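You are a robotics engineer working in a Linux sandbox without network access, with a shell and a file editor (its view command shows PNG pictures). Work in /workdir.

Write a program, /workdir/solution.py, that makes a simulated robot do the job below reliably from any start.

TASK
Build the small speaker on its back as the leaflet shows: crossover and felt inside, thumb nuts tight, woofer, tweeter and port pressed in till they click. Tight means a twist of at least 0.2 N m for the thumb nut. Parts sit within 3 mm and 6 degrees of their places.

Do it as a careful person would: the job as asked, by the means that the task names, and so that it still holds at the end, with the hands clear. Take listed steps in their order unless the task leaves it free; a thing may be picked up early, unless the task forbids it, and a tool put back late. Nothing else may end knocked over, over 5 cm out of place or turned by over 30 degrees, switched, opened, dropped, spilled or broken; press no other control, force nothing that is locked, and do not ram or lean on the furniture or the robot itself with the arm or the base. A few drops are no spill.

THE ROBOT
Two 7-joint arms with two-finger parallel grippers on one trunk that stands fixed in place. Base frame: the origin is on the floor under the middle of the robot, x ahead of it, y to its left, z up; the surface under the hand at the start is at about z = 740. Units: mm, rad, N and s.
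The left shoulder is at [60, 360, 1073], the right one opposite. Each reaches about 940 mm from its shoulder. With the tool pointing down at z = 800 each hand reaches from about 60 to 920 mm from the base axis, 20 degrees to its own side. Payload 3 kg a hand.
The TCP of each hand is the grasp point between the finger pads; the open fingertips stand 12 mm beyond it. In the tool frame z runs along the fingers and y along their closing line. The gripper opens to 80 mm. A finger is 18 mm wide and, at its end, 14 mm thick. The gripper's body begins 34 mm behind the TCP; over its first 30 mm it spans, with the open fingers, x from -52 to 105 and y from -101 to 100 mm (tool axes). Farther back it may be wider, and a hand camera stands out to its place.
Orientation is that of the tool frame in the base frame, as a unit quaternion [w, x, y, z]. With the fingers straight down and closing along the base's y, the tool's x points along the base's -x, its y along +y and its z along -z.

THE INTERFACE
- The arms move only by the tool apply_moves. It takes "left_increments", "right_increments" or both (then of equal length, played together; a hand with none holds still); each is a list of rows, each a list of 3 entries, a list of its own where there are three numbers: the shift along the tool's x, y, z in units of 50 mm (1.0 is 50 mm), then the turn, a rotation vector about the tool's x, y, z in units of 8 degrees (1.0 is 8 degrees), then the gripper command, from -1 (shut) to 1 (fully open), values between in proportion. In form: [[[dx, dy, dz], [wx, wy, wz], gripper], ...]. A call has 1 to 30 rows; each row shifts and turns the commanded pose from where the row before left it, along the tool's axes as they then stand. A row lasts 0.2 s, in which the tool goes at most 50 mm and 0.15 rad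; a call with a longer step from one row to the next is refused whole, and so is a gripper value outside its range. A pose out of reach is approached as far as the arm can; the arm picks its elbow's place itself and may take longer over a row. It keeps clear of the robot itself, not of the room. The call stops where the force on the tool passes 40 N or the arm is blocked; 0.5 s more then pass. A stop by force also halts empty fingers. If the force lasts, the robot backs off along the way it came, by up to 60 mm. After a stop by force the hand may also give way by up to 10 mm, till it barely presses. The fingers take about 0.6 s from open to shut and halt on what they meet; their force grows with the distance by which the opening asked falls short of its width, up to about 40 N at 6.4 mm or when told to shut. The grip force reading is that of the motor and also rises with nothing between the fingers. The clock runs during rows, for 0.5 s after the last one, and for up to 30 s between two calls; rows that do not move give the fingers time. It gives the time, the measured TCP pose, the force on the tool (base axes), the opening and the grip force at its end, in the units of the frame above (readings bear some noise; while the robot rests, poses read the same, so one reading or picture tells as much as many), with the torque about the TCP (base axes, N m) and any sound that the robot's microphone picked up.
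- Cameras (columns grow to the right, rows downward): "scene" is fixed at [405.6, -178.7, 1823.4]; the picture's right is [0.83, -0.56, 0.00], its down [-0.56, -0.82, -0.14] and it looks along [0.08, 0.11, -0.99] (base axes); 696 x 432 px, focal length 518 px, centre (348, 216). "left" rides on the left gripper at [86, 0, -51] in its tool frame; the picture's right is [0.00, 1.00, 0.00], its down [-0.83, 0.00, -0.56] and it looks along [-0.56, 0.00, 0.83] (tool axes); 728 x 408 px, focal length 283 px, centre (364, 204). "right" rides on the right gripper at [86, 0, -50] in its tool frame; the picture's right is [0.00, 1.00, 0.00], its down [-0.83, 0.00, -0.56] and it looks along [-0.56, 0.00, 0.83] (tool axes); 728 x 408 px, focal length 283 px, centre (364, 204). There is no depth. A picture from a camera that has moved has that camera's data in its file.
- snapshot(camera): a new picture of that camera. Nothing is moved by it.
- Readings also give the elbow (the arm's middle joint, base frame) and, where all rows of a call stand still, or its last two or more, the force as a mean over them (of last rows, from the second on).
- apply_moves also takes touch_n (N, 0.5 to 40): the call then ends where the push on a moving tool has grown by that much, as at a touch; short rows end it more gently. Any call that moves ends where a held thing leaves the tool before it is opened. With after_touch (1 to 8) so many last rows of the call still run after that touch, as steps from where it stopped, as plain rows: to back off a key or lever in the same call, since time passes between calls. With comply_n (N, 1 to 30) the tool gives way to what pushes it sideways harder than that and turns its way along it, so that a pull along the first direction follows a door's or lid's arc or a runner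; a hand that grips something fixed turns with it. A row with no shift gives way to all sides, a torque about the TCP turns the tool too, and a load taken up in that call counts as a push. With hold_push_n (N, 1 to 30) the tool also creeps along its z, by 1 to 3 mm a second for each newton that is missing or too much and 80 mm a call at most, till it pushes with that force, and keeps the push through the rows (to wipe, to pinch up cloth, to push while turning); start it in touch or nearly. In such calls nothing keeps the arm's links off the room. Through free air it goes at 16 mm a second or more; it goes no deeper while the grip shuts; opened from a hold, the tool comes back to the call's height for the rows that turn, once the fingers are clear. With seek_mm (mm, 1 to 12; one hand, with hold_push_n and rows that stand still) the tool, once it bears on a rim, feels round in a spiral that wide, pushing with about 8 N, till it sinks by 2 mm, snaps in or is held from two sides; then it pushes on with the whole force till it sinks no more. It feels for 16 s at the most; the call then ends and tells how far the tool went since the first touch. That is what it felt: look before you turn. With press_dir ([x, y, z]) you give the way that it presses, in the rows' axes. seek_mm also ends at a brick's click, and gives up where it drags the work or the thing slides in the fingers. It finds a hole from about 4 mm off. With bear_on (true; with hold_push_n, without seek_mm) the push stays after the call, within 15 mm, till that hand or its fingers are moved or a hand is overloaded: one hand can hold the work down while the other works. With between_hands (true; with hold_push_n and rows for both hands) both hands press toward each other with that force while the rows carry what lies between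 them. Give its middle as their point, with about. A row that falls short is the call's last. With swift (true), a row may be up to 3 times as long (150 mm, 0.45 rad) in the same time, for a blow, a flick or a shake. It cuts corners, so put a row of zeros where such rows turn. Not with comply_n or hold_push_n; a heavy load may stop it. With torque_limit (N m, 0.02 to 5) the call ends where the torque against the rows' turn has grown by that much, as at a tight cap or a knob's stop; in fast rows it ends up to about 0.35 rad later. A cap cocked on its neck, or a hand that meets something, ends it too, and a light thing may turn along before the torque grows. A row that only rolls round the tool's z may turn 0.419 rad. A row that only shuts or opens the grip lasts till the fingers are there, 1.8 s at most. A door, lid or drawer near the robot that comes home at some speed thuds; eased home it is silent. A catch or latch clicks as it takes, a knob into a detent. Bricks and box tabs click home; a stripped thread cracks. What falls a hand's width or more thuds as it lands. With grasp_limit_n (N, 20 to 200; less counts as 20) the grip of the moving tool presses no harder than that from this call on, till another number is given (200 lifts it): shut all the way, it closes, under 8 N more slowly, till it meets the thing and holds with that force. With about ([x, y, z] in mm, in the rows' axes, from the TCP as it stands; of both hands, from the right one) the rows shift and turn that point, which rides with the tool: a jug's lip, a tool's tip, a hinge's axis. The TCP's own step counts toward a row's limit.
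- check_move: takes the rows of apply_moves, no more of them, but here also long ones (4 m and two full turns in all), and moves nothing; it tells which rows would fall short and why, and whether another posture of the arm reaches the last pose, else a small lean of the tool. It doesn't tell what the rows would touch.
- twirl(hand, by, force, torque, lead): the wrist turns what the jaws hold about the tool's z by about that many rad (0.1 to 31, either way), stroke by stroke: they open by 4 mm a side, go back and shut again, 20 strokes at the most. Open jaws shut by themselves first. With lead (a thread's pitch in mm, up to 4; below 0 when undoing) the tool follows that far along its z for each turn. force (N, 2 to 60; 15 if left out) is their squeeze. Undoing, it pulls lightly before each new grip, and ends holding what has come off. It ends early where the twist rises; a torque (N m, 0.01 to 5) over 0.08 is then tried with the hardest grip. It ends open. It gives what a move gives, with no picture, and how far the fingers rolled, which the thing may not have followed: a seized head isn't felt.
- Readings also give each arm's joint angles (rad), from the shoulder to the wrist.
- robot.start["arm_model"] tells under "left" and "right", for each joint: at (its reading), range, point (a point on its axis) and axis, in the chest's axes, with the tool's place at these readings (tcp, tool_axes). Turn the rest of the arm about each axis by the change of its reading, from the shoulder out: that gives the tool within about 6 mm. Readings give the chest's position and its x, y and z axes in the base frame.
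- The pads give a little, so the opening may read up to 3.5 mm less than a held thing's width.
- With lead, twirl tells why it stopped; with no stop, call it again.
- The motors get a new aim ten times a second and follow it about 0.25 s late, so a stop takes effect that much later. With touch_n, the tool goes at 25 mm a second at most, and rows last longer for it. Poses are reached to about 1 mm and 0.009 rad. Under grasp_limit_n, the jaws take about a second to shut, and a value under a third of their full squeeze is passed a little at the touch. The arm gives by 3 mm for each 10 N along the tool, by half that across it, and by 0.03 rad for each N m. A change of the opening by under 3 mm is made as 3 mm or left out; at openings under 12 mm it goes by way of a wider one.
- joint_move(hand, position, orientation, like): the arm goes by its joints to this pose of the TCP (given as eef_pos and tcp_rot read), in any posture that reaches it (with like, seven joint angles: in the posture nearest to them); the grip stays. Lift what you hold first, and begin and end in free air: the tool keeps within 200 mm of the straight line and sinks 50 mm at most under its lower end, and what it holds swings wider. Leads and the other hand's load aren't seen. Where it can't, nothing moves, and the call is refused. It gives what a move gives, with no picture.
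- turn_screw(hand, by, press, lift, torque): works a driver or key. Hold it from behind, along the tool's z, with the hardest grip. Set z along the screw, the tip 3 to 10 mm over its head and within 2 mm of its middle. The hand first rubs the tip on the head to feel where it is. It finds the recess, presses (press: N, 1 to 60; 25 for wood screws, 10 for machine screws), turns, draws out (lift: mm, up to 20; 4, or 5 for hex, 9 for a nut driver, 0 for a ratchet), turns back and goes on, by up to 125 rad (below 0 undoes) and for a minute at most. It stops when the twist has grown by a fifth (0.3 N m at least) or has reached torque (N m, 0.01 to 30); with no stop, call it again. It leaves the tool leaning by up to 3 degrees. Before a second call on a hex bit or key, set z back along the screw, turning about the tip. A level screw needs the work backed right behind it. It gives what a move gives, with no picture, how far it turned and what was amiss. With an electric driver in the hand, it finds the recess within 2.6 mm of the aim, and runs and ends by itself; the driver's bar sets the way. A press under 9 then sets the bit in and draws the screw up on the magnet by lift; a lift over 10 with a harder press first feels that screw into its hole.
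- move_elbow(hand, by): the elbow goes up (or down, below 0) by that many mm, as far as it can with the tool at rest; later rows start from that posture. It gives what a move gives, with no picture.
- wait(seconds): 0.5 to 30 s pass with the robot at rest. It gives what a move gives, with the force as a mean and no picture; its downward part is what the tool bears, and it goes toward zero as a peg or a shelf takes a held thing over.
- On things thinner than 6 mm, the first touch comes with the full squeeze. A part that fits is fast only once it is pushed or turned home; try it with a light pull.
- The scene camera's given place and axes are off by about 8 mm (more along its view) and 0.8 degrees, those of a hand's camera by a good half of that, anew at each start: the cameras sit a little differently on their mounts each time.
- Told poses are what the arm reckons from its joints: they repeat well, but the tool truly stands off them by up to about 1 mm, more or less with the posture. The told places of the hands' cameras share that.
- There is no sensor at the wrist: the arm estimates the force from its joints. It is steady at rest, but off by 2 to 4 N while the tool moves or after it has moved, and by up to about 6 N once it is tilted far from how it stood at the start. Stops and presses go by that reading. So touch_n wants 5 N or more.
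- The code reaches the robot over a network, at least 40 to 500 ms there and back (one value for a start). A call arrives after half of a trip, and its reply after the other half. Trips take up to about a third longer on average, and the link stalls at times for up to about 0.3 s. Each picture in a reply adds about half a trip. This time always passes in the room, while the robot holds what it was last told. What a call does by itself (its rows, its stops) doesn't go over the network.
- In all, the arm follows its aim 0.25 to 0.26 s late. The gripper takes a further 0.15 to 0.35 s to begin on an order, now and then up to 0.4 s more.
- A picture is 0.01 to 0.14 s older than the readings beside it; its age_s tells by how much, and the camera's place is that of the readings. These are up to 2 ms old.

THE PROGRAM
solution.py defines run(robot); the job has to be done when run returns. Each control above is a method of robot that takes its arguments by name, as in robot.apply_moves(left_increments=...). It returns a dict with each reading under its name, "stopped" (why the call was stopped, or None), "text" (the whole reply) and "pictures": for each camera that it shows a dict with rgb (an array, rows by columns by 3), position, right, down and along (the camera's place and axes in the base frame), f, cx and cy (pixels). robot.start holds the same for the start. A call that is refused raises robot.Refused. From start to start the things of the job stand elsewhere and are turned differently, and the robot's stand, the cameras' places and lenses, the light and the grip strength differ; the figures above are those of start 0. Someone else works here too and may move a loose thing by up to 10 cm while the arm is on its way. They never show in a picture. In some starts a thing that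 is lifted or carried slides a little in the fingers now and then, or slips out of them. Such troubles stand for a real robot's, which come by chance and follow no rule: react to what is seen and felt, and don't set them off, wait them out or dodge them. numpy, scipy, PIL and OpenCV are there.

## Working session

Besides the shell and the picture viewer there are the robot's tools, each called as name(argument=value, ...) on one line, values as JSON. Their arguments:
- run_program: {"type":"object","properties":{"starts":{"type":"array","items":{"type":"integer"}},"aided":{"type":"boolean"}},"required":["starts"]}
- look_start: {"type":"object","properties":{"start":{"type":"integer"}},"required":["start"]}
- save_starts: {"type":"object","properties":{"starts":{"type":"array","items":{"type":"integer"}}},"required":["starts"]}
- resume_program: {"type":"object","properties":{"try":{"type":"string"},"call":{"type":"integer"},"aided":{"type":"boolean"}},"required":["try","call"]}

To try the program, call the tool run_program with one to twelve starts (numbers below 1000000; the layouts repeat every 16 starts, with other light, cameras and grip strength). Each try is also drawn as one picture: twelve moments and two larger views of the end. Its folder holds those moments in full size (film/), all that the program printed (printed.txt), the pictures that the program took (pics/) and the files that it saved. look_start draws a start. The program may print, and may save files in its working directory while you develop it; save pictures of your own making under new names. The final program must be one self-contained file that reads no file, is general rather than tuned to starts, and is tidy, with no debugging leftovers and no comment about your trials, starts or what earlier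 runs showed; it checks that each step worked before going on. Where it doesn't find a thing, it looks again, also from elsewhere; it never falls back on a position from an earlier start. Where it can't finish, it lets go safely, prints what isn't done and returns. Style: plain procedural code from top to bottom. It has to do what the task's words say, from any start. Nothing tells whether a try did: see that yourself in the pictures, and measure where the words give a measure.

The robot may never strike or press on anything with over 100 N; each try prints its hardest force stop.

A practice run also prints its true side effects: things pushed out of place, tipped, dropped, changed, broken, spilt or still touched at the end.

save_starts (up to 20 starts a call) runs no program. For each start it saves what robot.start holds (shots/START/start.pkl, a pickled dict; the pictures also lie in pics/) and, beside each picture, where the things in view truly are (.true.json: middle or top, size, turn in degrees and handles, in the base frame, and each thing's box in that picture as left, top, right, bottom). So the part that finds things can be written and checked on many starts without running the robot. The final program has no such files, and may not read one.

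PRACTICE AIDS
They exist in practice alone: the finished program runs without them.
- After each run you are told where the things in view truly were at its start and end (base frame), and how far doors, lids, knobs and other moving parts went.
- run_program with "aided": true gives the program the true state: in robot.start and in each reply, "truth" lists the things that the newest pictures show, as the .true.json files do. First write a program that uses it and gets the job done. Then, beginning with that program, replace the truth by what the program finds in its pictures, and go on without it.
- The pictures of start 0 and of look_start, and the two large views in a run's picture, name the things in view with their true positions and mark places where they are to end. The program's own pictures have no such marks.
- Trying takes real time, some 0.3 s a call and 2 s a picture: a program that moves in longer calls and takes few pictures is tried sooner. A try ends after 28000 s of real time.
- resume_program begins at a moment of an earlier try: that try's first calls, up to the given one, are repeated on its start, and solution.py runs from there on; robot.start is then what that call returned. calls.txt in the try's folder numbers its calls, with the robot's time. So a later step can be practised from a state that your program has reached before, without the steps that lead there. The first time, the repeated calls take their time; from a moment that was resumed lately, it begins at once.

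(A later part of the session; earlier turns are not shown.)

```bash
cd /workdir && ls && cat build.sh && cat z_dev.py && cat a_base.py
```

```text
__pycache__
a_base.py
aid.py
b_see.py
ba.py
build.sh
c_plan.py
d_work.py
data.py
det.py
e1.py
e2.py
head.py
lib.py
old
per.py
pics
plan.py
runs
shots
show.py
solution.py
start0
tmp
tools.py
vis.py
z_dev.py
#!/bin/bash
# ./build.sh [extra.py] -> dev build ; ./build.sh final -> stripped
if [ "$1" = final ]; then cat a_base.py b_see.py c_plan.py d_work.py | grep -v '#dev$' > solution.py
else cat a_base.py b_see.py c_plan.py d_work.py z_dev.py $1 > solution.py; fi
python -m pyflakes solution.py 2>/dev/null || python -m py_compile solution.py; wc -l solution.py


DEV = dict(true=[], keep=[], elbow=0)
TNAME={'speaker cabinet':'cabinet','crossover board':'crossover','felt block':'felt','baffle board':'baffle','woofer':'woofer','tweeter':'tweeter','port tube':'port','thumb nut':'nut','leaflet':'leaflet'}
def note(*a): print('%6.1f' % STATE['reply']['clock'], *a, file=open('log.txt', 'a'))
def extra(): return [l for l in STATE['reply']['text'].split('\n') if not l.startswith(('left_', 'right_', 'chest', 'clock', 'truth'))]
def trace(hand, n, options):
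    r = STATE['reply']
    print('%6.1f' % r['clock'], hand, n, options, measured(hand), 'F', r[hand + '_force'], 'T', r[hand + '_wrist_torque'], 'w', r[hand + '_grip_width'], r[hand + '_finger_force'], 'elb', r[hand + '_elbow'], r[hand + '_joint angles'], r['stopped'], extra(), file=open('trace.txt', 'a'))
    DEV['elbow'] = min(DEV['elbow'], r['right_elbow'][1])
    if any(w in l for l in extra() for w in ('heard', 'leant', 'left the')): note('   EXTRA', hand, extra())
def keep(hand, reply):
    for t in reply.get('truth') or []:
        if t['name'] in TNAME:
            n = TNAME[t['name']]; x = np.r_[t['centre'][:2], t['foot_top_z'][0], t['yaw']].astype(float)
            if n == 'cabinet': x[:3] = place(x, np.array([0, -6., 0]))
            DEV['true'] = [o for o in DEV['true'] if not (o[0] == n and (n != 'nut' or apart(o[1], x) < 20))] + [(n, x, t['tilt'])]
    DEV['keep'].append(dict(hand=hand, clock=reply['clock'], at=AT[hand].copy(), gap=reading(hand, 'grip_width'), truth=reply.get('truth'), fitted=list(FITTED), things=[dict(t) for t in THINGS]))
    note('   pic', len(DEV['keep']) - 1, hand, AT[hand])
    dump()
def off_truth(name, x):
    c = [o for o in DEV['true'] if o[0] == name]
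    if not c: return ''
    o = min(c, key=lambda o: np.linalg.norm(o[1][:3] - x[:3])); d = x - o[1]; d[3] = wrap(d[3], PERIOD.get(name, 1e-3))
    return f'{d} tilt {o[2]}'
def report(): return ''
def dump():
    pickle.dump(dict(keep=DEV['keep'], mount=MOUNT, tone=TONE), open('keep.pkl', 'wb'))
def dev_steps(steps): return steps
"""Builds the small speaker: crossover, felt, baffle, four thumb nuts, port, woofer and tweeter.

A hand's pose is [x, y, z, yaw, lean along x, lean along y], with the fingers down at no lean.
A thing's pose is [x, y, z of its foot, yaw]. Units are mm and degrees.
"""
import cv2
import numpy as np
from scipy.optimize import least_squares
from scipy.spatial.transform import Rotation as Rot
import pickle  #dev
np.set_printoptions(precision=1, suppress=True, linewidth=200)  #dev

TABLE = 740.0
DOWN = np.diag([-1.0, 1.0, -1.0])
SHOULDER = {'left': np.array([60.0, 360, 1073]), 'right': np.array([60.0, -360, 1073])}
PARK = {'left': [430, 380, 1050], 'right': [440, -320, 1040]}
CAM_AT = {'left': np.array([86.1, 0.1, -49.8]), 'right': np.array([86.1, -0.2, -50.8])}
CAM_AXES = Rot.from_euler('zy', [90, -34.12], degrees=True).as_matrix()

STATE = {}    # the robot, its last reply and the part in hand
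AT = {}       # each hand's commanded pose
GAP = {}      # each hand's commanded opening
MOUNT = {}    # how each hand camera sits on its mount
TONE = {}     # each hand camera's black level and colour of the table
THINGS = []   # what stands on the table: {'name', 'x'}
FITTED = []   # names of the parts that are in the speaker


# ---------------------------------------------------------------- shapes
# A shape is (x, y, half length in x, half length in y, corner radius); a solid adds its foot and top.

def disc(radius, x=0, y=0):
    return x, y, 0, 0, radius


BOX = (0, 0, 62, 98, 0)
STUDS = [(47, 83), (-47, -83), (-47, 83), (47, -83)]
SOLIDS = {
    'nut': [disc(12.3) + (0, 14)],
    'port': [disc(15.5) + (28, 36), disc(10) + (0, 28)],
    'tweeter': [disc(21) + (16, 24), disc(14) + (0, 16)],
    'woofer': [disc(29) + (30, 38), disc(19.5) + (0, 30)],
    'crossover': [(0, 0, 35, 22, 0, 0, 1.6), disc(12) + (1.6, 28), (0, 17, 12, 3, 0, 1.6, 7), (0, -17, 12, 3, 0, 1.6, 7)],
    'felt': [(0, 0, 25, 30, 3, 0, 26)],
    'baffle': [BOX + (0, 9)],
    'cabinet': [BOX + (0, 78), (0, 100, 25, 10, 0, 20, 55)] + [disc(5, *s) + (78, 100) for s in STUDS],
    'rest': [(0, -21, 50, 61, 0, 0, 22)],
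    'rack': [(0, 0, 95, 125, 0, 0, 22), (0, 33, 60, 62, 18, 22, 75), (0, 33, 0, 62, 22, 75, 119)],
    'leaflet': [(0, 123 + z * 0.113, 210, 123 - z * 0.464, 0, z - 3, z) for z in range(3, 265, 3)],
}

# What hides a thing's own edges, where that is not its whole bulk.
WALLS = {
    'baffle': [],
    'cabinet': [(x, 0, 4, 98, 0, 0, 78) for x in (58, -58)] + [(0, y, 62, 4, 0, 0, 78) for y in (94, -94)]
    + [(x, y, 6, 6, 0, 0, 78) for x, y in STUDS],
}

# Edges that show in a picture: shape, height, and the side of the shape on which they show.
ALL, NEAR, FAR = 0, 1, -1
HOLES = {'woofer': disc(24.4, 0, -44), 'port': disc(11.6, 0, 12.2), 'tweeter': disc(16.5, 0, 58)}
EDGES = {
    'nut': [(disc(12.3), 14, ALL), (disc(12.3), 1, NEAR), (disc(3.2), 14, ALL)],
    'port': [(disc(15.5), 36, ALL), (disc(15.5), 27.5, NEAR), (disc(9.7), 0, NEAR)],
    'tweeter': [(disc(21), 23.5, FAR), (disc(21), 16, NEAR), (disc(15), 0, NEAR)],
    'woofer': [(disc(28.6), 38, FAR), (disc(29), 29.5, NEAR), (disc(24.3), 38, ALL), (disc(19.6), 37, ALL)],
    'crossover': [((0, 0, 35, 22, 0), 1.6, FAR), ((0, 0, 35, 22, 0), 0.5, NEAR), (disc(12.3), 27.4, ALL),
                  (disc(2.2, 27), 1, ALL), (disc(2.2, -27), 1, ALL)],
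    'felt': [((0, 0, 27.2, 32.2, 0), 24.6, FAR), ((0, 0, 27.2, 32.2, 0), 1.2, NEAR)],
    'baffle': [(BOX, 9, FAR), (BOX, 0, NEAR)] + [(hole, z, side) for hole in HOLES.values() for z, side in ((9, NEAR), (0, FAR))],
    'cabinet': [(BOX, 77.6, ALL), (BOX, 2.4, NEAR), ((0, 0, 54, 90, 0), 77.6, ALL),
                (disc(4.5, 27, 46), 16, NEAR), (disc(4.5, -27, 46), 16, NEAR)],
}

# Colours that tell a thing: tint, height, shape, band of distances from the shape's edge, weight.
LOOKS = {
    'nut': [('yellow', 14, disc(12), -7, 0, 0.7), ('yellow', 2, disc(10), -5, 0, 0.3), ('yellow', 10, disc(12), 5, 13, -1)],
    'port': [('red', 36, disc(15), -5, 0, 0.7), ('red', 10, disc(8), -9, 0, 0.3), ('red', 30, disc(15), 6, 16, -1)],
    'tweeter': [('grey', 22, disc(20), -8, 0, 1), ('grey', 20, disc(21), 6, 16, -1)],
    'woofer': [('yellow', 38, disc(28), -4, 0, 0.5), ('yellow', 33, disc(18), -10, 0, 0.6),
               ('yellow', 38, disc(22), -2, 1, -0.1), ('yellow', 34, disc(29), 6, 16, -1)],
    'crossover': [('green', 1, (0, 0, 35, 22, 0), -8, 0, 1.5), ('green', 1, (0, 0, 35, 22, 0), 3, 11, -1)],
    'felt': [('white', z, (0, 0, 28, 33, 0), *band) for z in (0, 26) for band in ((-12, 0, 0.7), (3, 13, -0.7))],
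    'baffle': [('grey', 9, BOX, -14, 0, 1), ('grey', 9, BOX, 4, 16, -0.6),
               ('grey', 4, disc(18, 0, -44), -99, 0, -0.2), ('grey', 9, disc(25, 0, -44), 1, 9, 0.1),
               ('grey', 4, disc(11, 0, 58), -99, 0, -0.1), ('grey', 9, disc(17, 0, 58), 1, 9, 0.1)],
    'cabinet': [('brown', z, BOX, *band) for z in (2, 78) for band in ((-12, 0, 0.8), (3, 15, -0.7))]
    + [('white', 16, disc(5, x, y), -9, 0, y / 400) for x in (27, -27) for y in (46, -46)],
    'rack': [('brown', 10, (0, 0, 95, 125, 0), -12, 0, 1.6), ('brown', 10, (0, 0, 95, 125, 0), 6, 20, -1.6)],
    'leaflet': [('white', 8, (0, 5, 206, 3, 0), -9, 0, 0.6), ('white', 0, (0, -12, 206, 8, 0), -9, 0, -0.6)]
    + [('white', z, (s * x, z * 0.577, 6, 6, 0), -9, 0, w) for z in (10, 60, 110) for s in (1, -1) for x, w in ((203, 0.1), (217, -0.1))],
}

# The turn after which a thing looks the same again; round things are not listed.
PERIOD = {'crossover': 180, 'felt': 180, 'baffle': 360, 'cabinet': 360}

# Grips: height of the TCP over the foot for fitting, height of the gripped waist, opening, width held.
GRIPS = {'crossover': (30, 22, 45, 23.4), 'felt': (28, 15, 76, 55.0), 'baffle': (6, 6, 78, 60.6), 'nut': (14.5, 10, 45, 23.3),
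         'port': (42, 32, 50, 29.1), 'woofer': (44, 34, 78, 56.4), 'tweeter': (30, 20, 62, 40.5)}

# Where each part's foot ends, in the cabinet's frame.
SEATS = {'crossover': (0, 46, 16), 'felt': (0, -44, 12), 'baffle': (0, 0, 78),
         'port': (0, 12.2, 59), 'woofer': (0, -44, 57), 'tweeter': (0, 58, 71)}


def turn(vector):
    return Rot.from_rotvec(np.radians(vector)).as_matrix()


def wrap(angle, period=360):
    return (angle + period / 2) % period - period / 2


def ramp(value, zero, one):
    return np.clip((value - zero) / (one - zero), 0, 1)


def place(x, points):
    return np.asarray(points, float) @ turn([0, 0, x[3]]).T + x[:3]


def apart(a, b):
    return np.linalg.norm(a[..., :2] - b[..., :2], axis=-1)


def grid(x0, x1, y0, y1, z, step):
    return np.stack(np.meshgrid(np.arange(x0, x1, step), np.arange(y0, y1, step), [z], indexing='ij'), -1)[:, :, 0]


def contour(shape, z, step=3.0):
    """Points on the sides of a rectangle or a circle, and their outward normals."""
    x, y, hx, hy, r = shape
    if hx:
        points, normals = [], []
        for n, out, along in (((1, 0), hx, hy), ((-1, 0), hx, hy), ((0, 1), hy, hx), ((0, -1), hy, hx)):
            t = np.linspace(1.5 - along, along - 1.5, int(np.clip(2 * along / step, 2, 24)))
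            points.append(np.multiply(n, out + r) + np.outer(t, (-n[1], n[0])))
            normals.append([n] * len(t))
        points, normals = np.vstack(points), np.vstack(normals)
    else:
        a = np.linspace(0, 2 * np.pi, int(np.clip(9 * r / step, 12, 48)), endpoint=False)
        normals = np.c_[np.cos(a), np.sin(a)]
        points = normals * r
    return np.c_[points + [x, y], np.full(len(points), z)], np.c_[normals, np.zeros(len(points))]


def rim(shape, z):
    """The corners of a polygon round a shape."""
    x, y, hx, hy, r = shape
    a = np.radians(np.arange(7.5, 360, 15))
    return np.c_[x + np.sign(np.cos(a)) * hx + r * np.cos(a), y + np.sign(np.sin(a)) * hy + r * np.sin(a), np.full(24, z)]


def corners(name, x):
    return place(x, np.vstack([rim(s[:5], z) for s in SOLIDS[name] for z in s[5:]]))


def outside(shape, points):
    """Level distance of points from a shape's edge, negative within it."""
    x, y, hx, hy, r = shape
    a, b = abs(points[..., 0] - x) - hx, abs(points[..., 1] - y) - hy
    return np.hypot(np.maximum(a, 0), np.maximum(b, 0)) + np.minimum(np.maximum(a, b), 0) - r


# ---------------------------------------------------------------- moving

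def pose(position, yaw=0.0):
    return np.r_[position, yaw, 0, 0].astype(float)


def at_height(q, z):
    return np.r_[q[:2], z, q[3:]]


def axes(q):
    return turn(q[..., [5, 4, 3]] * [1, -1, 0]) @ turn(q[..., 3:4] * [0, 0, 1]) @ DOWN


def reading(hand, what):
    return STATE['reply'][f'{hand}_{what}']


def measured(hand):
    tool = Rot.from_quat(np.roll(reading(hand, 'tcp_rot'), -1)).as_matrix()
    level = max(np.hypot(*tool[:2, 2]), 1e-9)
    lean = tool[:2, 2] / level * np.degrees(np.arctan2(level, -tool[2, 2]))
    upright = turn([lean[1], -lean[0], 0]).T @ tool @ DOWN
    near = AT[hand][3] if hand in AT else 0
    yaw = near + wrap(np.degrees(np.arctan2(upright[1, 0], upright[0, 0])) - near)
    return np.r_[reading(hand, 'eef_pos'), yaw, lean]


def play(hand, rows, **options):
    """Runs rows of (shift, turn) in mm and degrees; returns why they stopped, or None."""
    rows = [[[float(v) / 50 for v in shift], [float(v) / 8 for v in spin], GAP[hand] / 40 - 1] for shift, spin in rows]
    for i in range(0, len(rows), 30):
        STATE['reply'] = STATE['robot'].apply_moves(**{hand + '_increments': rows[i:i + 30]}, **options)
        trace(hand, len(rows), options)  #dev
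        if STATE['reply']['stopped']:
            break
    return STATE['reply']['stopped']


def arrive(hand, q, stopped):
    AT[hand] = np.array(q, float)
    if stopped or np.linalg.norm(measured(hand)[:3] - q[:3]) > 15:
        AT[hand] = measured(hand)
    return stopped


def go(hand, *path, step=40.0, **options):
    """Moves straight through the given poses; returns why it stopped, or None."""
    rows, a = [], AT[hand]
    for b in path:
        d = b - a
        n = max(1, int(np.ceil(max(np.linalg.norm(d[:3]) / step, (abs(d[3]) + np.hypot(d[4], d[5])) / 8))))
        for i in range(n):
            here, there = axes(a + d * i / n), axes(a + d * (i + 1) / n)
            rows.append((here.T @ d[:3] / n, np.degrees(Rot.from_matrix(here.T @ there).as_rotvec())))
        a = b
    return arrive(hand, a, play(hand, rows, **options))


def need(condition, trouble):
    if not condition:
        raise RuntimeError(trouble)


def move(hand, *path, **options):
    """A move that has to get through."""
    stopped = go(hand, *path, **options)
    need(not stopped, f'a move of the {hand} hand ended early: {stopped}')


def roll(hand, yaw, rate, **options):
    n = max(1, int(np.ceil(abs(yaw - AT[hand][3]) / rate)))
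    rows = [((0, 0, 0), (0, 0, (AT[hand][3] - yaw) / n))] * n
    return arrive(hand, np.r_[AT[hand][:3], yaw, AT[hand][4:]], play(hand, rows, **options))


def stay(hand, rows=1, **options):
    return play(hand, [((0, 0, 0), (0, 0, 0))] * rows, **options)


def grip(hand, gap):
    GAP[hand] = gap
    arrive(hand, AT[hand], stay(hand))
    return reading(hand, 'grip_width')


def lower(hand, z, touch=9):
    """Goes down gently as far as z or a touch; returns the height reached."""
    go(hand, at_height(AT[hand], z), step=5, touch_n=touch)
    return measured(hand)[2]


def rise(hand):
    """Goes straight up to where the hand and its load pass over everything but the leaflets."""
    z = 900 + 1.5 * np.hypot(*AT[hand][4:])
    if AT[hand][2] < z:
        move(hand, at_height(AT[hand], z), step=20)


def park(hand):
    rise(hand)
    if np.linalg.norm(AT[hand] - pose(PARK[hand])) > 20:
        move(hand, at_height(AT[hand], max(AT[hand][2], 1000)), pose(PARK[hand]))
```

```bash
cd /workdir && cat b_see.py && cat c_plan.py
```

```text
# ---------------------------------------------------------------- cameras

def project(view, points):
    q = (points - view['p']) @ view['R']
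    return q[..., :2] / np.maximum(q[..., 2:], 1.0) * view['f'] + view['c']


def sample(image, uv):
    flat = np.asarray(uv, np.float32).reshape(-1, 2)
    rows = np.zeros((-(-len(flat) // 1024) * 1024, 2), np.float32)
    rows[:len(flat)] = flat
    out = cv2.remap(image, rows.reshape(-1, 1024, 2), None, cv2.INTER_LINEAR, borderMode=cv2.BORDER_REPLICATE)
    return out.reshape((-1,) + image.shape[2:])[:len(flat)].reshape(uv.shape[:-1] + image.shape[2:])


def smooth(picture):
    return cv2.GaussianBlur(picture['rgb'].astype(np.float32), (0, 0), 0.8)


def edge_normals(view, points, tangents):
    uv = project(view, points)
    along = project(view, points + 0.1 * tangents) - uv
    along /= np.linalg.norm(along, axis=-1, keepdims=True) + 1e-9
    return uv, along, along[..., ::-1] * [-1, 1]


def nearest_edges(view, points, tangents, span):
    """The strongest edge within span pixels across each model point: its place, normal and weight."""
    uv, along, across = edge_normals(view, points, tangents)
    s = np.arange(-span - 1, span + 1.01, 0.25)
    line = uv[:, None] + across[:, None] * s[:, None]
    profile = sum(sample(view['image'], line + k * along[:, None]) for k in (-1, 0, 1)) / 3
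    slope = np.linalg.norm(profile[:, 6:] - profile[:, :-6], axis=2)
    i = slope[:, 1:-1].argmax(1) + 1
    a, b, c = (slope[np.arange(len(uv)), i + k] for k in (-1, 0, 1))
    offset = s[i + 3] + np.clip((a - c) / np.minimum(a - 2 * b + c, -1e-6), -1, 1) / 8
    peak = (b >= a) & (b >= c) & (b > 5)
    return uv + across * offset[:, None], across, peak * np.minimum(b / 20, 1)


def mounted(hand, mount, picture):
    """A hand camera in its tool's frame."""
    tilt = turn(mount[3:])
    return dict(p=tilt @ (CAM_AT[hand] + mount[:3]), R=tilt @ CAM_AXES, f=picture['f'],
                c=np.array([picture['cx'], picture['cy']]) - 0.5)


def calibrate(hand, pictures):
    """Finds how the camera sits on its mount from the edges of the wide open fingertips."""
    image = np.mean([smooth(p) for p in pictures], 0)
    sides = [((8.13, 2, 10.4), (8.13, 8.5, 10.4), 6), ((8.13, 9.45, 10.4), (8.13, 9.56, -5.35), 9),
             ((8.13, 7.95, -5.35), (-8.13, 7.9, -5.35), 8), ((-8.13, 8, -5.35), (-8.13, 2, -5.35), 6)]
    points = np.vstack([a + np.outer(np.linspace(0.15, 0.85, n), np.subtract(b, a)) for a, b, n in sides]) + [0.6, 40, -0.5]
    tangents = np.vstack([[np.subtract(b, a) / 10] * n for a, b, n in sides])
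    points, tangents = np.vstack([points, points * [1, -1, 1]]), np.vstack([tangents, tangents * [-1, 1, -1]])
    view = mounted(hand, np.zeros(6), pictures[0])
    light = np.log(cv2.GaussianBlur(image.mean(2), (0, 0), 1) + 10)
    slope = np.dstack([cv2.Sobel(light, -1, 1, 0), cv2.Sobel(light, -1, 0, 1)])
    steps = np.arange(-15, 15.1, 0.75)
    shifts = np.stack(np.meshgrid(steps, steps, steps), -1).reshape(-1, 1, 3)
    contrast = (sample(slope, project(view, points - shifts)) * edge_normals(view, points, tangents)[2]).sum(2)
    mount = np.r_[shifts[np.clip(contrast, -1, 1).mean(1).argmin(), 0], 0, 0, 0]
    for span in (3, 2, 1.5):
        uv, across, weight = nearest_edges(dict(mounted(hand, mount, pictures[0]), image=image), points, tangents, span)
        mount = least_squares(
            lambda m: np.r_[((project(mounted(hand, m, pictures[0]), points) - uv) * across).sum(1) * weight, m[3:] * 1.5],
            mount, loss='cauchy', f_scale=0.5).x
    MOUNT[hand] = mount


def hide(view, points):
    """Marks the part of the picture that these points enclose as not to be used."""
    points = points[(points - view['p']) @ view['R'][:, 2] > 5]
    if len(points):
        cv2.fillConvexPoly(view['open'], cv2.convexHull(project(view, points).round().astype(np.int32)), 0)


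def as_view(hand, picture, gap):
    """A picture with its camera's true place, the tool's pose, and the fingers masked out."""
    told = Rot.from_matrix(np.array([picture['right'], picture['down'], picture['along']]).T).as_matrix()
    tool = told @ CAM_AXES.T
    tcp = np.array(picture['position']) - tool @ CAM_AT[hand]
    view = dict(mounted(hand, MOUNT[hand], picture), image=smooth(picture), tcp=tcp, tool=tool)
    view['open'] = np.pad(np.ones(np.subtract(view['image'].shape[:2], 8), np.float32), 4)
    for side in (1, -1):
        for section in (((-1, 12), (16, 12), (16, -7), (-1, -7)), ((6, -5), (18, -5), (30, -28), (17, -28))):
            hide(view, np.array([[x, side * (gap / 2 + y), z] for x in (-12, 12) for y, z in section]))
    view.update(p=tcp + tool @ view['p'], R=tool @ view['R'])
    return view


def log_colours(image, black):
    return np.log(np.maximum(image - black, 0) + 8).astype(np.float32)


def learn_tone(hand, views):
    black = 0.85 * np.percentile([v['image'][::2, ::2] for v in views], 0.2, axis=(0, 1, 2))
    top = grid(350, 800, -430, 150, TABLE, 10)
    seen = np.vstack([sample(v['image'], project(v, top))[sample(v['open'], project(v, top)) > 0.99] for v in views])
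    seen = log_colours(seen, black)
    TONE[hand] = black, np.median(seen - seen[:, 1:2], 0) + np.median(seen[:, 1])


def add_tints(hand, view):
    """Adds a map for each tint, judged against the colour of the table."""
    colour = log_colours(view['image'], TONE[hand][0]) - TONE[hand][1]
    r, b, light = colour[..., 0] - colour[..., 1], colour[..., 2] - colour[..., 1], colour.mean(2)
    view.update(yellow=ramp(-b - np.maximum(r, 0), 0.2, 0.35) * ramp(r, -0.3, -0.15),
                red=ramp(r, 0.45, 0.65),
                green=ramp(-r - b, 0.15, 0.4) * ramp(-r, 0.3, 0.5),
                grey=ramp(b - r, 0.25, 0.4) * ramp(light, 0.15, -0.1) * ramp(r, -0.6, -0.45),
                white=ramp(b - r, 0.13, 0.23) * ramp(light, -0.4, -0.1) * ramp(b - r, 0.55, 0.45),
                brown=ramp(r + 0.55 * b, 0.05, 0.13) * ramp(r, 0.65, 0.45))
    return view


def snap(hand):
    reply = STATE['robot'].snapshot(camera=hand)
    keep(hand, reply)  #dev
    return reply['pictures'][hand]


def look(hand):
    return add_tints(hand, as_view(hand, snap(hand), reading(hand, 'grip_width')))


# ---------------------------------------------------------------- finding things

def evidence(views, tint, points):
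    """How much of a tint the views show at these points."""
    total = sum(sample(np.dstack([v[tint] * v['open'], v['open']]), project(v, points)) for v in views)
    return total[..., 0] / (total[..., 1] + 0.05)


def search(name, views, area, foot, yaws, step=2.0):
    """The pose in the area (x0, x1, y0, y1) at which the colours match the thing best, and a score near 1 for a match."""
    size = max(np.hypot(abs(s[0]) + s[2], abs(s[1]) + s[3]) + s[4] + far for _, _, s, _, far, _ in LOOKS[name])
    n = int(size / step) + 1
    border = n * step
    field = grid(area[0] - border, area[1] + border, area[2] - border, area[3] + border, foot, step)
    patch = grid(-border, border + 0.1, -border, border + 0.1, 0, step)
    maps = {(tint, z): evidence(views, tint, field + [0, 0, z]) for tint, z in {layer[:2] for layer in LOOKS[name]}}
    best = (None, -np.inf)
    for yaw in yaws:
        local, kernels = patch @ turn([0, 0, yaw]), dict.fromkeys(maps, 0)
        for tint, z, shape, near, far, weight in LOOKS[name]:
            d = outside(shape, local)
            band = ramp(d, near - step / 2, near + step / 2) * ramp(d, far + step / 2, far - step / 2)
            kernels[tint, z] = kernels[tint, z] + weight * band / band.sum()
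        score = sum(cv2.matchTemplate(maps[k], kernels[k].astype(np.float32), cv2.TM_CCORR) for k in maps)
        if score.max() > best[1]:
            i, j = np.unravel_index(score.argmax(), score.shape)
            best = np.r_[field[i + n, j + n], yaw], score.max()
    return best


def around(x, within):
    return x[0] - within, x[0] + within + 0.1, x[1] - within, x[1] + within + 0.1


def outline(name, x, view):
    """The points of a thing's edges that show in a view, in the thing's frame, and their tangents."""
    eye = (view['p'] - x[:3]) @ turn([0, 0, x[3]])
    found = []
    for shape, z, side in EDGES[name]:
        points, normals = contour(shape, z)
        ray = (eye - points) / np.linalg.norm(eye - points, axis=1, keepdims=True)
        shows = (side * (ray * normals).sum(1) >= 0) & (sample(view['open'], project(view, place(x, points))) > 0.99)
        sight = points[:, None] + ray[:, None] * np.arange(2, 110, 2.0)[:, None]
        for s in WALLS.get(name, SOLIDS[name]):
            shows &= ~((outside(s[:5], sight) < -0.8) & (sight[..., 2] > s[5] + 0.8) & (sight[..., 2] < s[6] - 0.8)).any(1)
        found.append(np.c_[points, np.cross([0, 0, 1], normals)][shows])
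    return np.hsplit(np.vstack(found), 2)


def fit(name, view, guess, spans=(5, 3, 2)):
    """Refines x, y and yaw of a thing on its edges; returns the pose and the share of its edges that match."""
    x = np.array(guess, float)
    for span in spans:
        points, tangents = outline(name, x, view)
        if len(points) < 12:
            return x, 0.0
        uv, across, weight = nearest_edges(view, place(x, points), tangents @ turn([0, 0, x[3]]).T, span)

        def miss(v):
            return ((project(view, place(np.insert(v, 2, x[2]), points)) - uv) * across).sum(1)

        start, firmness = x[[0, 1, 3]], [0.02, 0.02, 0.02 if name in PERIOD else 50]
        x[[0, 1, 3]] = least_squares(lambda v: np.r_[miss(v) * weight, (v - start) * firmness], start, loss='cauchy', f_scale=span / 4).x
    return x, np.mean((abs(miss(x[[0, 1, 3]])) < 1.2) & (weight > 0.3))


def find(name, view, guess, within=24):
    """The pose of a thing that should be about at guess, or None."""
    yaws = guess[3] + np.arange(-30, 31, 3) if name in PERIOD else [guess[3]]
    x, score = search(name, [view], around(guess, within), guess[2], yaws)
    x, match = max(fit(name, view, x), fit(name, view, guess, (8, 5, 3, 2)), key=lambda result: result[1])
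    note('find', name, x, 'from guess', x - guess, 'score %.2f match %.2f' % (score, match), 'err', off_truth(name, x))  #dev
    return x if score > 0.3 and match > 0.5 and apart(x, guess) < within - 2 else None


# ---------------------------------------------------------------- planning

def named(*names):
    return [t for t in THINGS if t['name'] in names]


def without(thing, things):
    return [t for t in things if t is not thing]


def small_parts():
    return named('crossover', 'felt', 'nut', 'port', 'woofer', 'tweeter')


def big_things():
    return named('cabinet', 'baffle', 'rest', 'rack', 'leaflet')


def distance_field(things, centre, half):
    """Signed distances from the things, in 3 mm cells over a square of the table."""
    origin = np.r_[centre[:2] - half, TABLE]
    heights = np.full((int(half / 1.5) + 1,) * 2, -99, np.float32)
    tops = [place(t['x'], rim(s[:5], s[6])) - origin for t in things for s in SOLIDS[t['name']]]
    for top in sorted(tops, key=lambda points: points[0, 2]):
        cv2.fillPoly(heights, [(top[:, 1::-1] / 3 * 16).round().astype(np.int32)], top[0, 2], shift=4)
    layers = []
    for z in range(0, 291, 3):
        solid = (heights > z).astype(np.uint8)
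        level = cv2.distanceTransform(1 - solid, cv2.DIST_L2, 3) - cv2.distanceTransform(solid, cv2.DIST_L2, 3)
        level = 3 * np.clip(level, -30, 30) + 1.5 * solid
        layers.append(np.where(solid, np.maximum(level, z - heights), np.minimum(level - 1, z - heights)))
    return np.dstack(layers), origin


def hand_points(gap):
    """Points on the fingers and on the body of a hand, in the tool's frame."""
    fingers = [((0, s * (gap + thick) / 2, 9, thick / 2, 0), z) for s in (1, -1) for thick, z in ((15, 12), (17, 2), (21, -8), (26, -20))]
    palm = [((0, 0, half, 100, 0), z) for half, z in ((15, -34), (18, -44), (21, -58), (26, -80))]
    camera = [((-40, 0, 13, 17, 0), -45), ((-40, 0, 13, 17, 0), -70), ((66, 0, 37, 17, 0), -44), ((73, 0, 45, 17, 0), -64), ((73, 0, 45, 17, 0), -88)]
    wrist = [(disc(48), z) for z in (-105, -135, -170, -205)]
    return [np.vstack([contour(shape, z, step)[0] for shape, z in part]) for part, step in ((fingers, 6), (palm + camera + wrist, 12))]


def clearance(field, poses, gap):
    """How far the hand stays from the things at each pose, and its body from the table."""
    distances, origin = field
    fingers, body = (poses[:, None, :3] + points @ axes(poses).transpose(0, 2, 1) for points in hand_points(gap))
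    cells = np.clip((np.hstack([fingers, body]) - origin) / 3 + 0.5, 0, np.subtract(distances.shape, 1)).astype(int)
    return np.minimum(distances[cells[..., 0], cells[..., 1], cells[..., 2]].min(1), 2 * (body[..., 2].min(1) - TABLE - 3))


def bearing(hand, q):
    return np.degrees(np.arctan2(q[..., 1] - SHOULDER[hand][1], q[..., 0] - SHOULDER[hand][0]))


def stretch(hand, q):
    """The distance from the shoulder to the wrist, and how far the hand is rolled."""
    arm = ((q[..., :3] - SHOULDER[hand])[..., None] * axes(q)).sum(-2) - [0, 0, 207]
    rough = q[..., 3] - bearing(hand, q)
    return (np.hypot(arm[..., 2], np.hypot(arm[..., 0], arm[..., 1]) - 88),
            rough + wrap(np.degrees(np.arctan2(-arm[..., 1], -arm[..., 0])) - rough))


def strain(hand, q):
    """A cost for poses near the arm's limits, over 50 beyond them. The right elbow has to stay off the wall."""
    length, rolled = stretch(hand, q)
    if hand == 'left':
        beyond = np.maximum(-204 - rolled, rolled - 112)
    else:
        beyond = np.maximum(-112 - rolled, q[..., 3] - np.minimum(115, 250 + q[..., 1] / 2))
    beyond = np.maximum(beyond, length - 715)
    return np.maximum(length - 698, 0) / 4 + abs(rolled) / 100 + (beyond > 0) * (50 + beyond)


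def worth_of(room):
    return np.minimum(2 * room, 4 + 0.6 * np.minimum(room, 12))


def fitting_grasp(thing, things):
    """The best upright grasp by the right hand from which the part can be fitted: worth, hand, pose, clearance."""
    name, x = thing['name'], thing['x']
    height, _, gap, _ = GRIPS[name]
    yaws = x[3] + 90 + np.arange(-720, 720, 90 if name == 'crossover' else 180) if name in PERIOD else np.arange(-120, 120, 5)
    poses = np.array([pose(x[:3] + [0, 0, height], yaw) for yaw in yaws])
    room = clearance(distance_field(without(thing, things), x, 150), poses, gap)
    worth = worth_of(room) - strain('right', poses)
    return worth.max(), 'right', poses[worth.argmax()], room[worth.argmax()]


def slanted_poses(thing, choices):
    """Grasps for choices of yaw, lean ahead, lean aside and shift off the middle, and a cost for each."""
    name, x = thing['name'], thing['x']
    yaw, lean, cant, shift = choices.T
    ahead = np.c_[np.cos(np.radians(yaw)), np.sin(np.radians(yaw))]
    poses = np.c_[x[:2] + ahead * shift[:, None], np.full(len(yaw), x[2] + GRIPS[name][1]), yaw,
                  ahead * lean[:, None] + ahead[:, ::-1] * [-1, 1] * cant[:, None]]
    tools = axes(poses)
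    poses[:, :3] -= tools[:, :, 2] * (4 + abs(lean[:, None]) / 16)
    lowest = poses[:, 2] + (tools[:, 2] @ hand_points(GRIPS[name][2])[0].T).min(1)
    lift = np.maximum(0, TABLE + 2.5 - lowest)
    poses[:, 2] += lift
    askew = abs(wrap(yaw - x[3], 90)) if name == 'felt' else 0
    return poses, abs(lean) / 10 + abs(cant) / 4 + abs(shift) / 12 + lift / 3 + askew / 6 + 50 * (askew > 20)


def any_grasp(thing, things):
    """The best grasp by either hand at any slant, to put a part somewhere handier: worth, hand, pose, clearance."""
    field = distance_field(without(thing, things), thing['x'], 240)
    shift = 22 * (thing['name'] == 'felt')
    low, high = np.array([-245, -60, -12, -shift]), np.array([120, 28, 12, shift])
    dice = np.random.default_rng(0)
    best = []
    for hand in SHOULDER:
        choices = dice.uniform(low, high, (4000, 4))
        choices[::2, 2:] = 0
        for spread in 0.06, 0.04, 0.02, 0.01, 0.005, 0.005:
            poses, cost = slanted_poses(thing, choices)
            cost += strain(hand, poses)
            likely = np.argsort(cost)[:max(60, (cost < 50).sum())][:1500]
            room = clearance(field, poses[likely], GRIPS[thing['name']][2])
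            worth = worth_of(room) - cost[likely]
            leaders = choices[likely[np.argsort(-worth)[:15]]]
            choices = np.vstack([leaders, np.clip(np.repeat(leaders, 20, 0) + dice.normal(0, spread, (300, 4)) * [200, 150, 80, 100], low, high)])
        best.append((worth.max(), hand, poses[likely[worth.argmax()]], room[worth.argmax()]))
    return max(best, key=lambda grasp: grasp[0])


def gap_to(thing, points):
    """Level distance of points from a thing."""
    local = (points[..., :3] - thing['x'][:3]) @ turn([0, 0, thing['x'][3]])
    return np.min([outside(s[:5], local) for s in SOLIDS[thing['name']][:2]], 0)


def free_spot(hand, grasp, x, gap, things):
    """Where to set down a part taken at x with this grasp: the hand's pose and the part's."""
    spots = grid(400, 720, -400, 170, TABLE, 15).reshape(-1, 3)
    space = np.min([gap_to(t, spots) - 40 * (t['name'] in ('cabinet', 'rack', 'leaflet')) for t in things], 0)
    fitting = np.c_[spots + [0, 0, 20], np.zeros((len(spots), 3))]
    base = np.minimum(space, 75) - apart(spots, x) / 25 - np.maximum(stretch('right', fitting)[0] - 670, 0)
    field = distance_field(things, np.array([560, -110]), 450)
    best = []
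    for angle in range(-90, 91, 15):
        spin = turn([0, 0, angle])
        poses = np.c_[spots + spin @ (grasp[:3] - x[:3]), np.tile(np.r_[grasp[3] + angle, spin[:2, :2] @ grasp[4:]], (len(spots), 1))]
        cramped = np.maximum(380 + 2.5 * np.hypot(*grasp[4:]) - stretch(hand, poses)[0], 0) / 3
        worth = base - 5 * strain(hand, poses) - cramped - abs(angle) / 30
        likely = np.argsort(-worth)[:100]
        worth = worth[likely] + 4 * np.minimum(clearance(field, poses[likely], gap), 14)
        i = likely[worth.argmax()]
        best.append((worth.max(), poses[i], np.r_[spots[i], x[3] + angle]))
    return max(best, key=lambda spot: spot[0])[1:]


def sweep(cabinet, goal):
    return [dict(name='cabinet', x=x) for x in np.linspace(cabinet['x'], goal, 5)]


def cabinet_goal():
    """Where the cabinet should stand, so that its studs are in reach and no part is stuck behind it,
    and the parts that are in the way of that."""
    cabinet = named('cabinet')[0]
    fixed = without(cabinet, big_things())
    stuck = [t for t in small_parts() if fitting_grasp(t, big_things())[0] < 4 and any_grasp(t, big_things())[3] < 5]
    options = []
    for back, aside in [(0, 0)] + [(back, aside) for back in range(25, 176, 25) for aside in (0, -30, 30)]:
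        goal = cabinet['x'] + [-back, aside, 0, 0]
        way = sweep(cabinet, goal)
        studs = np.array([pose(place(goal, (*s, 100))) for s in STUDS])
        bumps = back and any(gap_to(t, place(w['x'], contour(BOX, 0)[0])).min() < 8 for t in fixed for w in way)
        in_way = [t for t in small_parts() if back and min(gap_to(w, t['x']) for w in way) < min(65, gap_to(cabinet, t['x']) - 5)]
        cost = back / 40 + abs(aside) / 40 + 2 * len(in_way) + 3 * (back > 0) + max(0, stretch('right', studs)[0].max() - 690)
        options.append((cost + 500 * bumps + 30 * sum(any(t is s for s in stuck) for t in in_way), goal, in_way))
    best = (np.inf,)
    for cost, goal, in_way in sorted(options, key=lambda option: option[0])[:10]:
        if cost < best[0]:
            cost += sum(25 for t in stuck if any_grasp(t, fixed + [dict(name='cabinet', x=goal)])[3] < 5)
            best = min(best, (cost, goal, in_way), key=lambda option: option[0])
    return best[1:]
```

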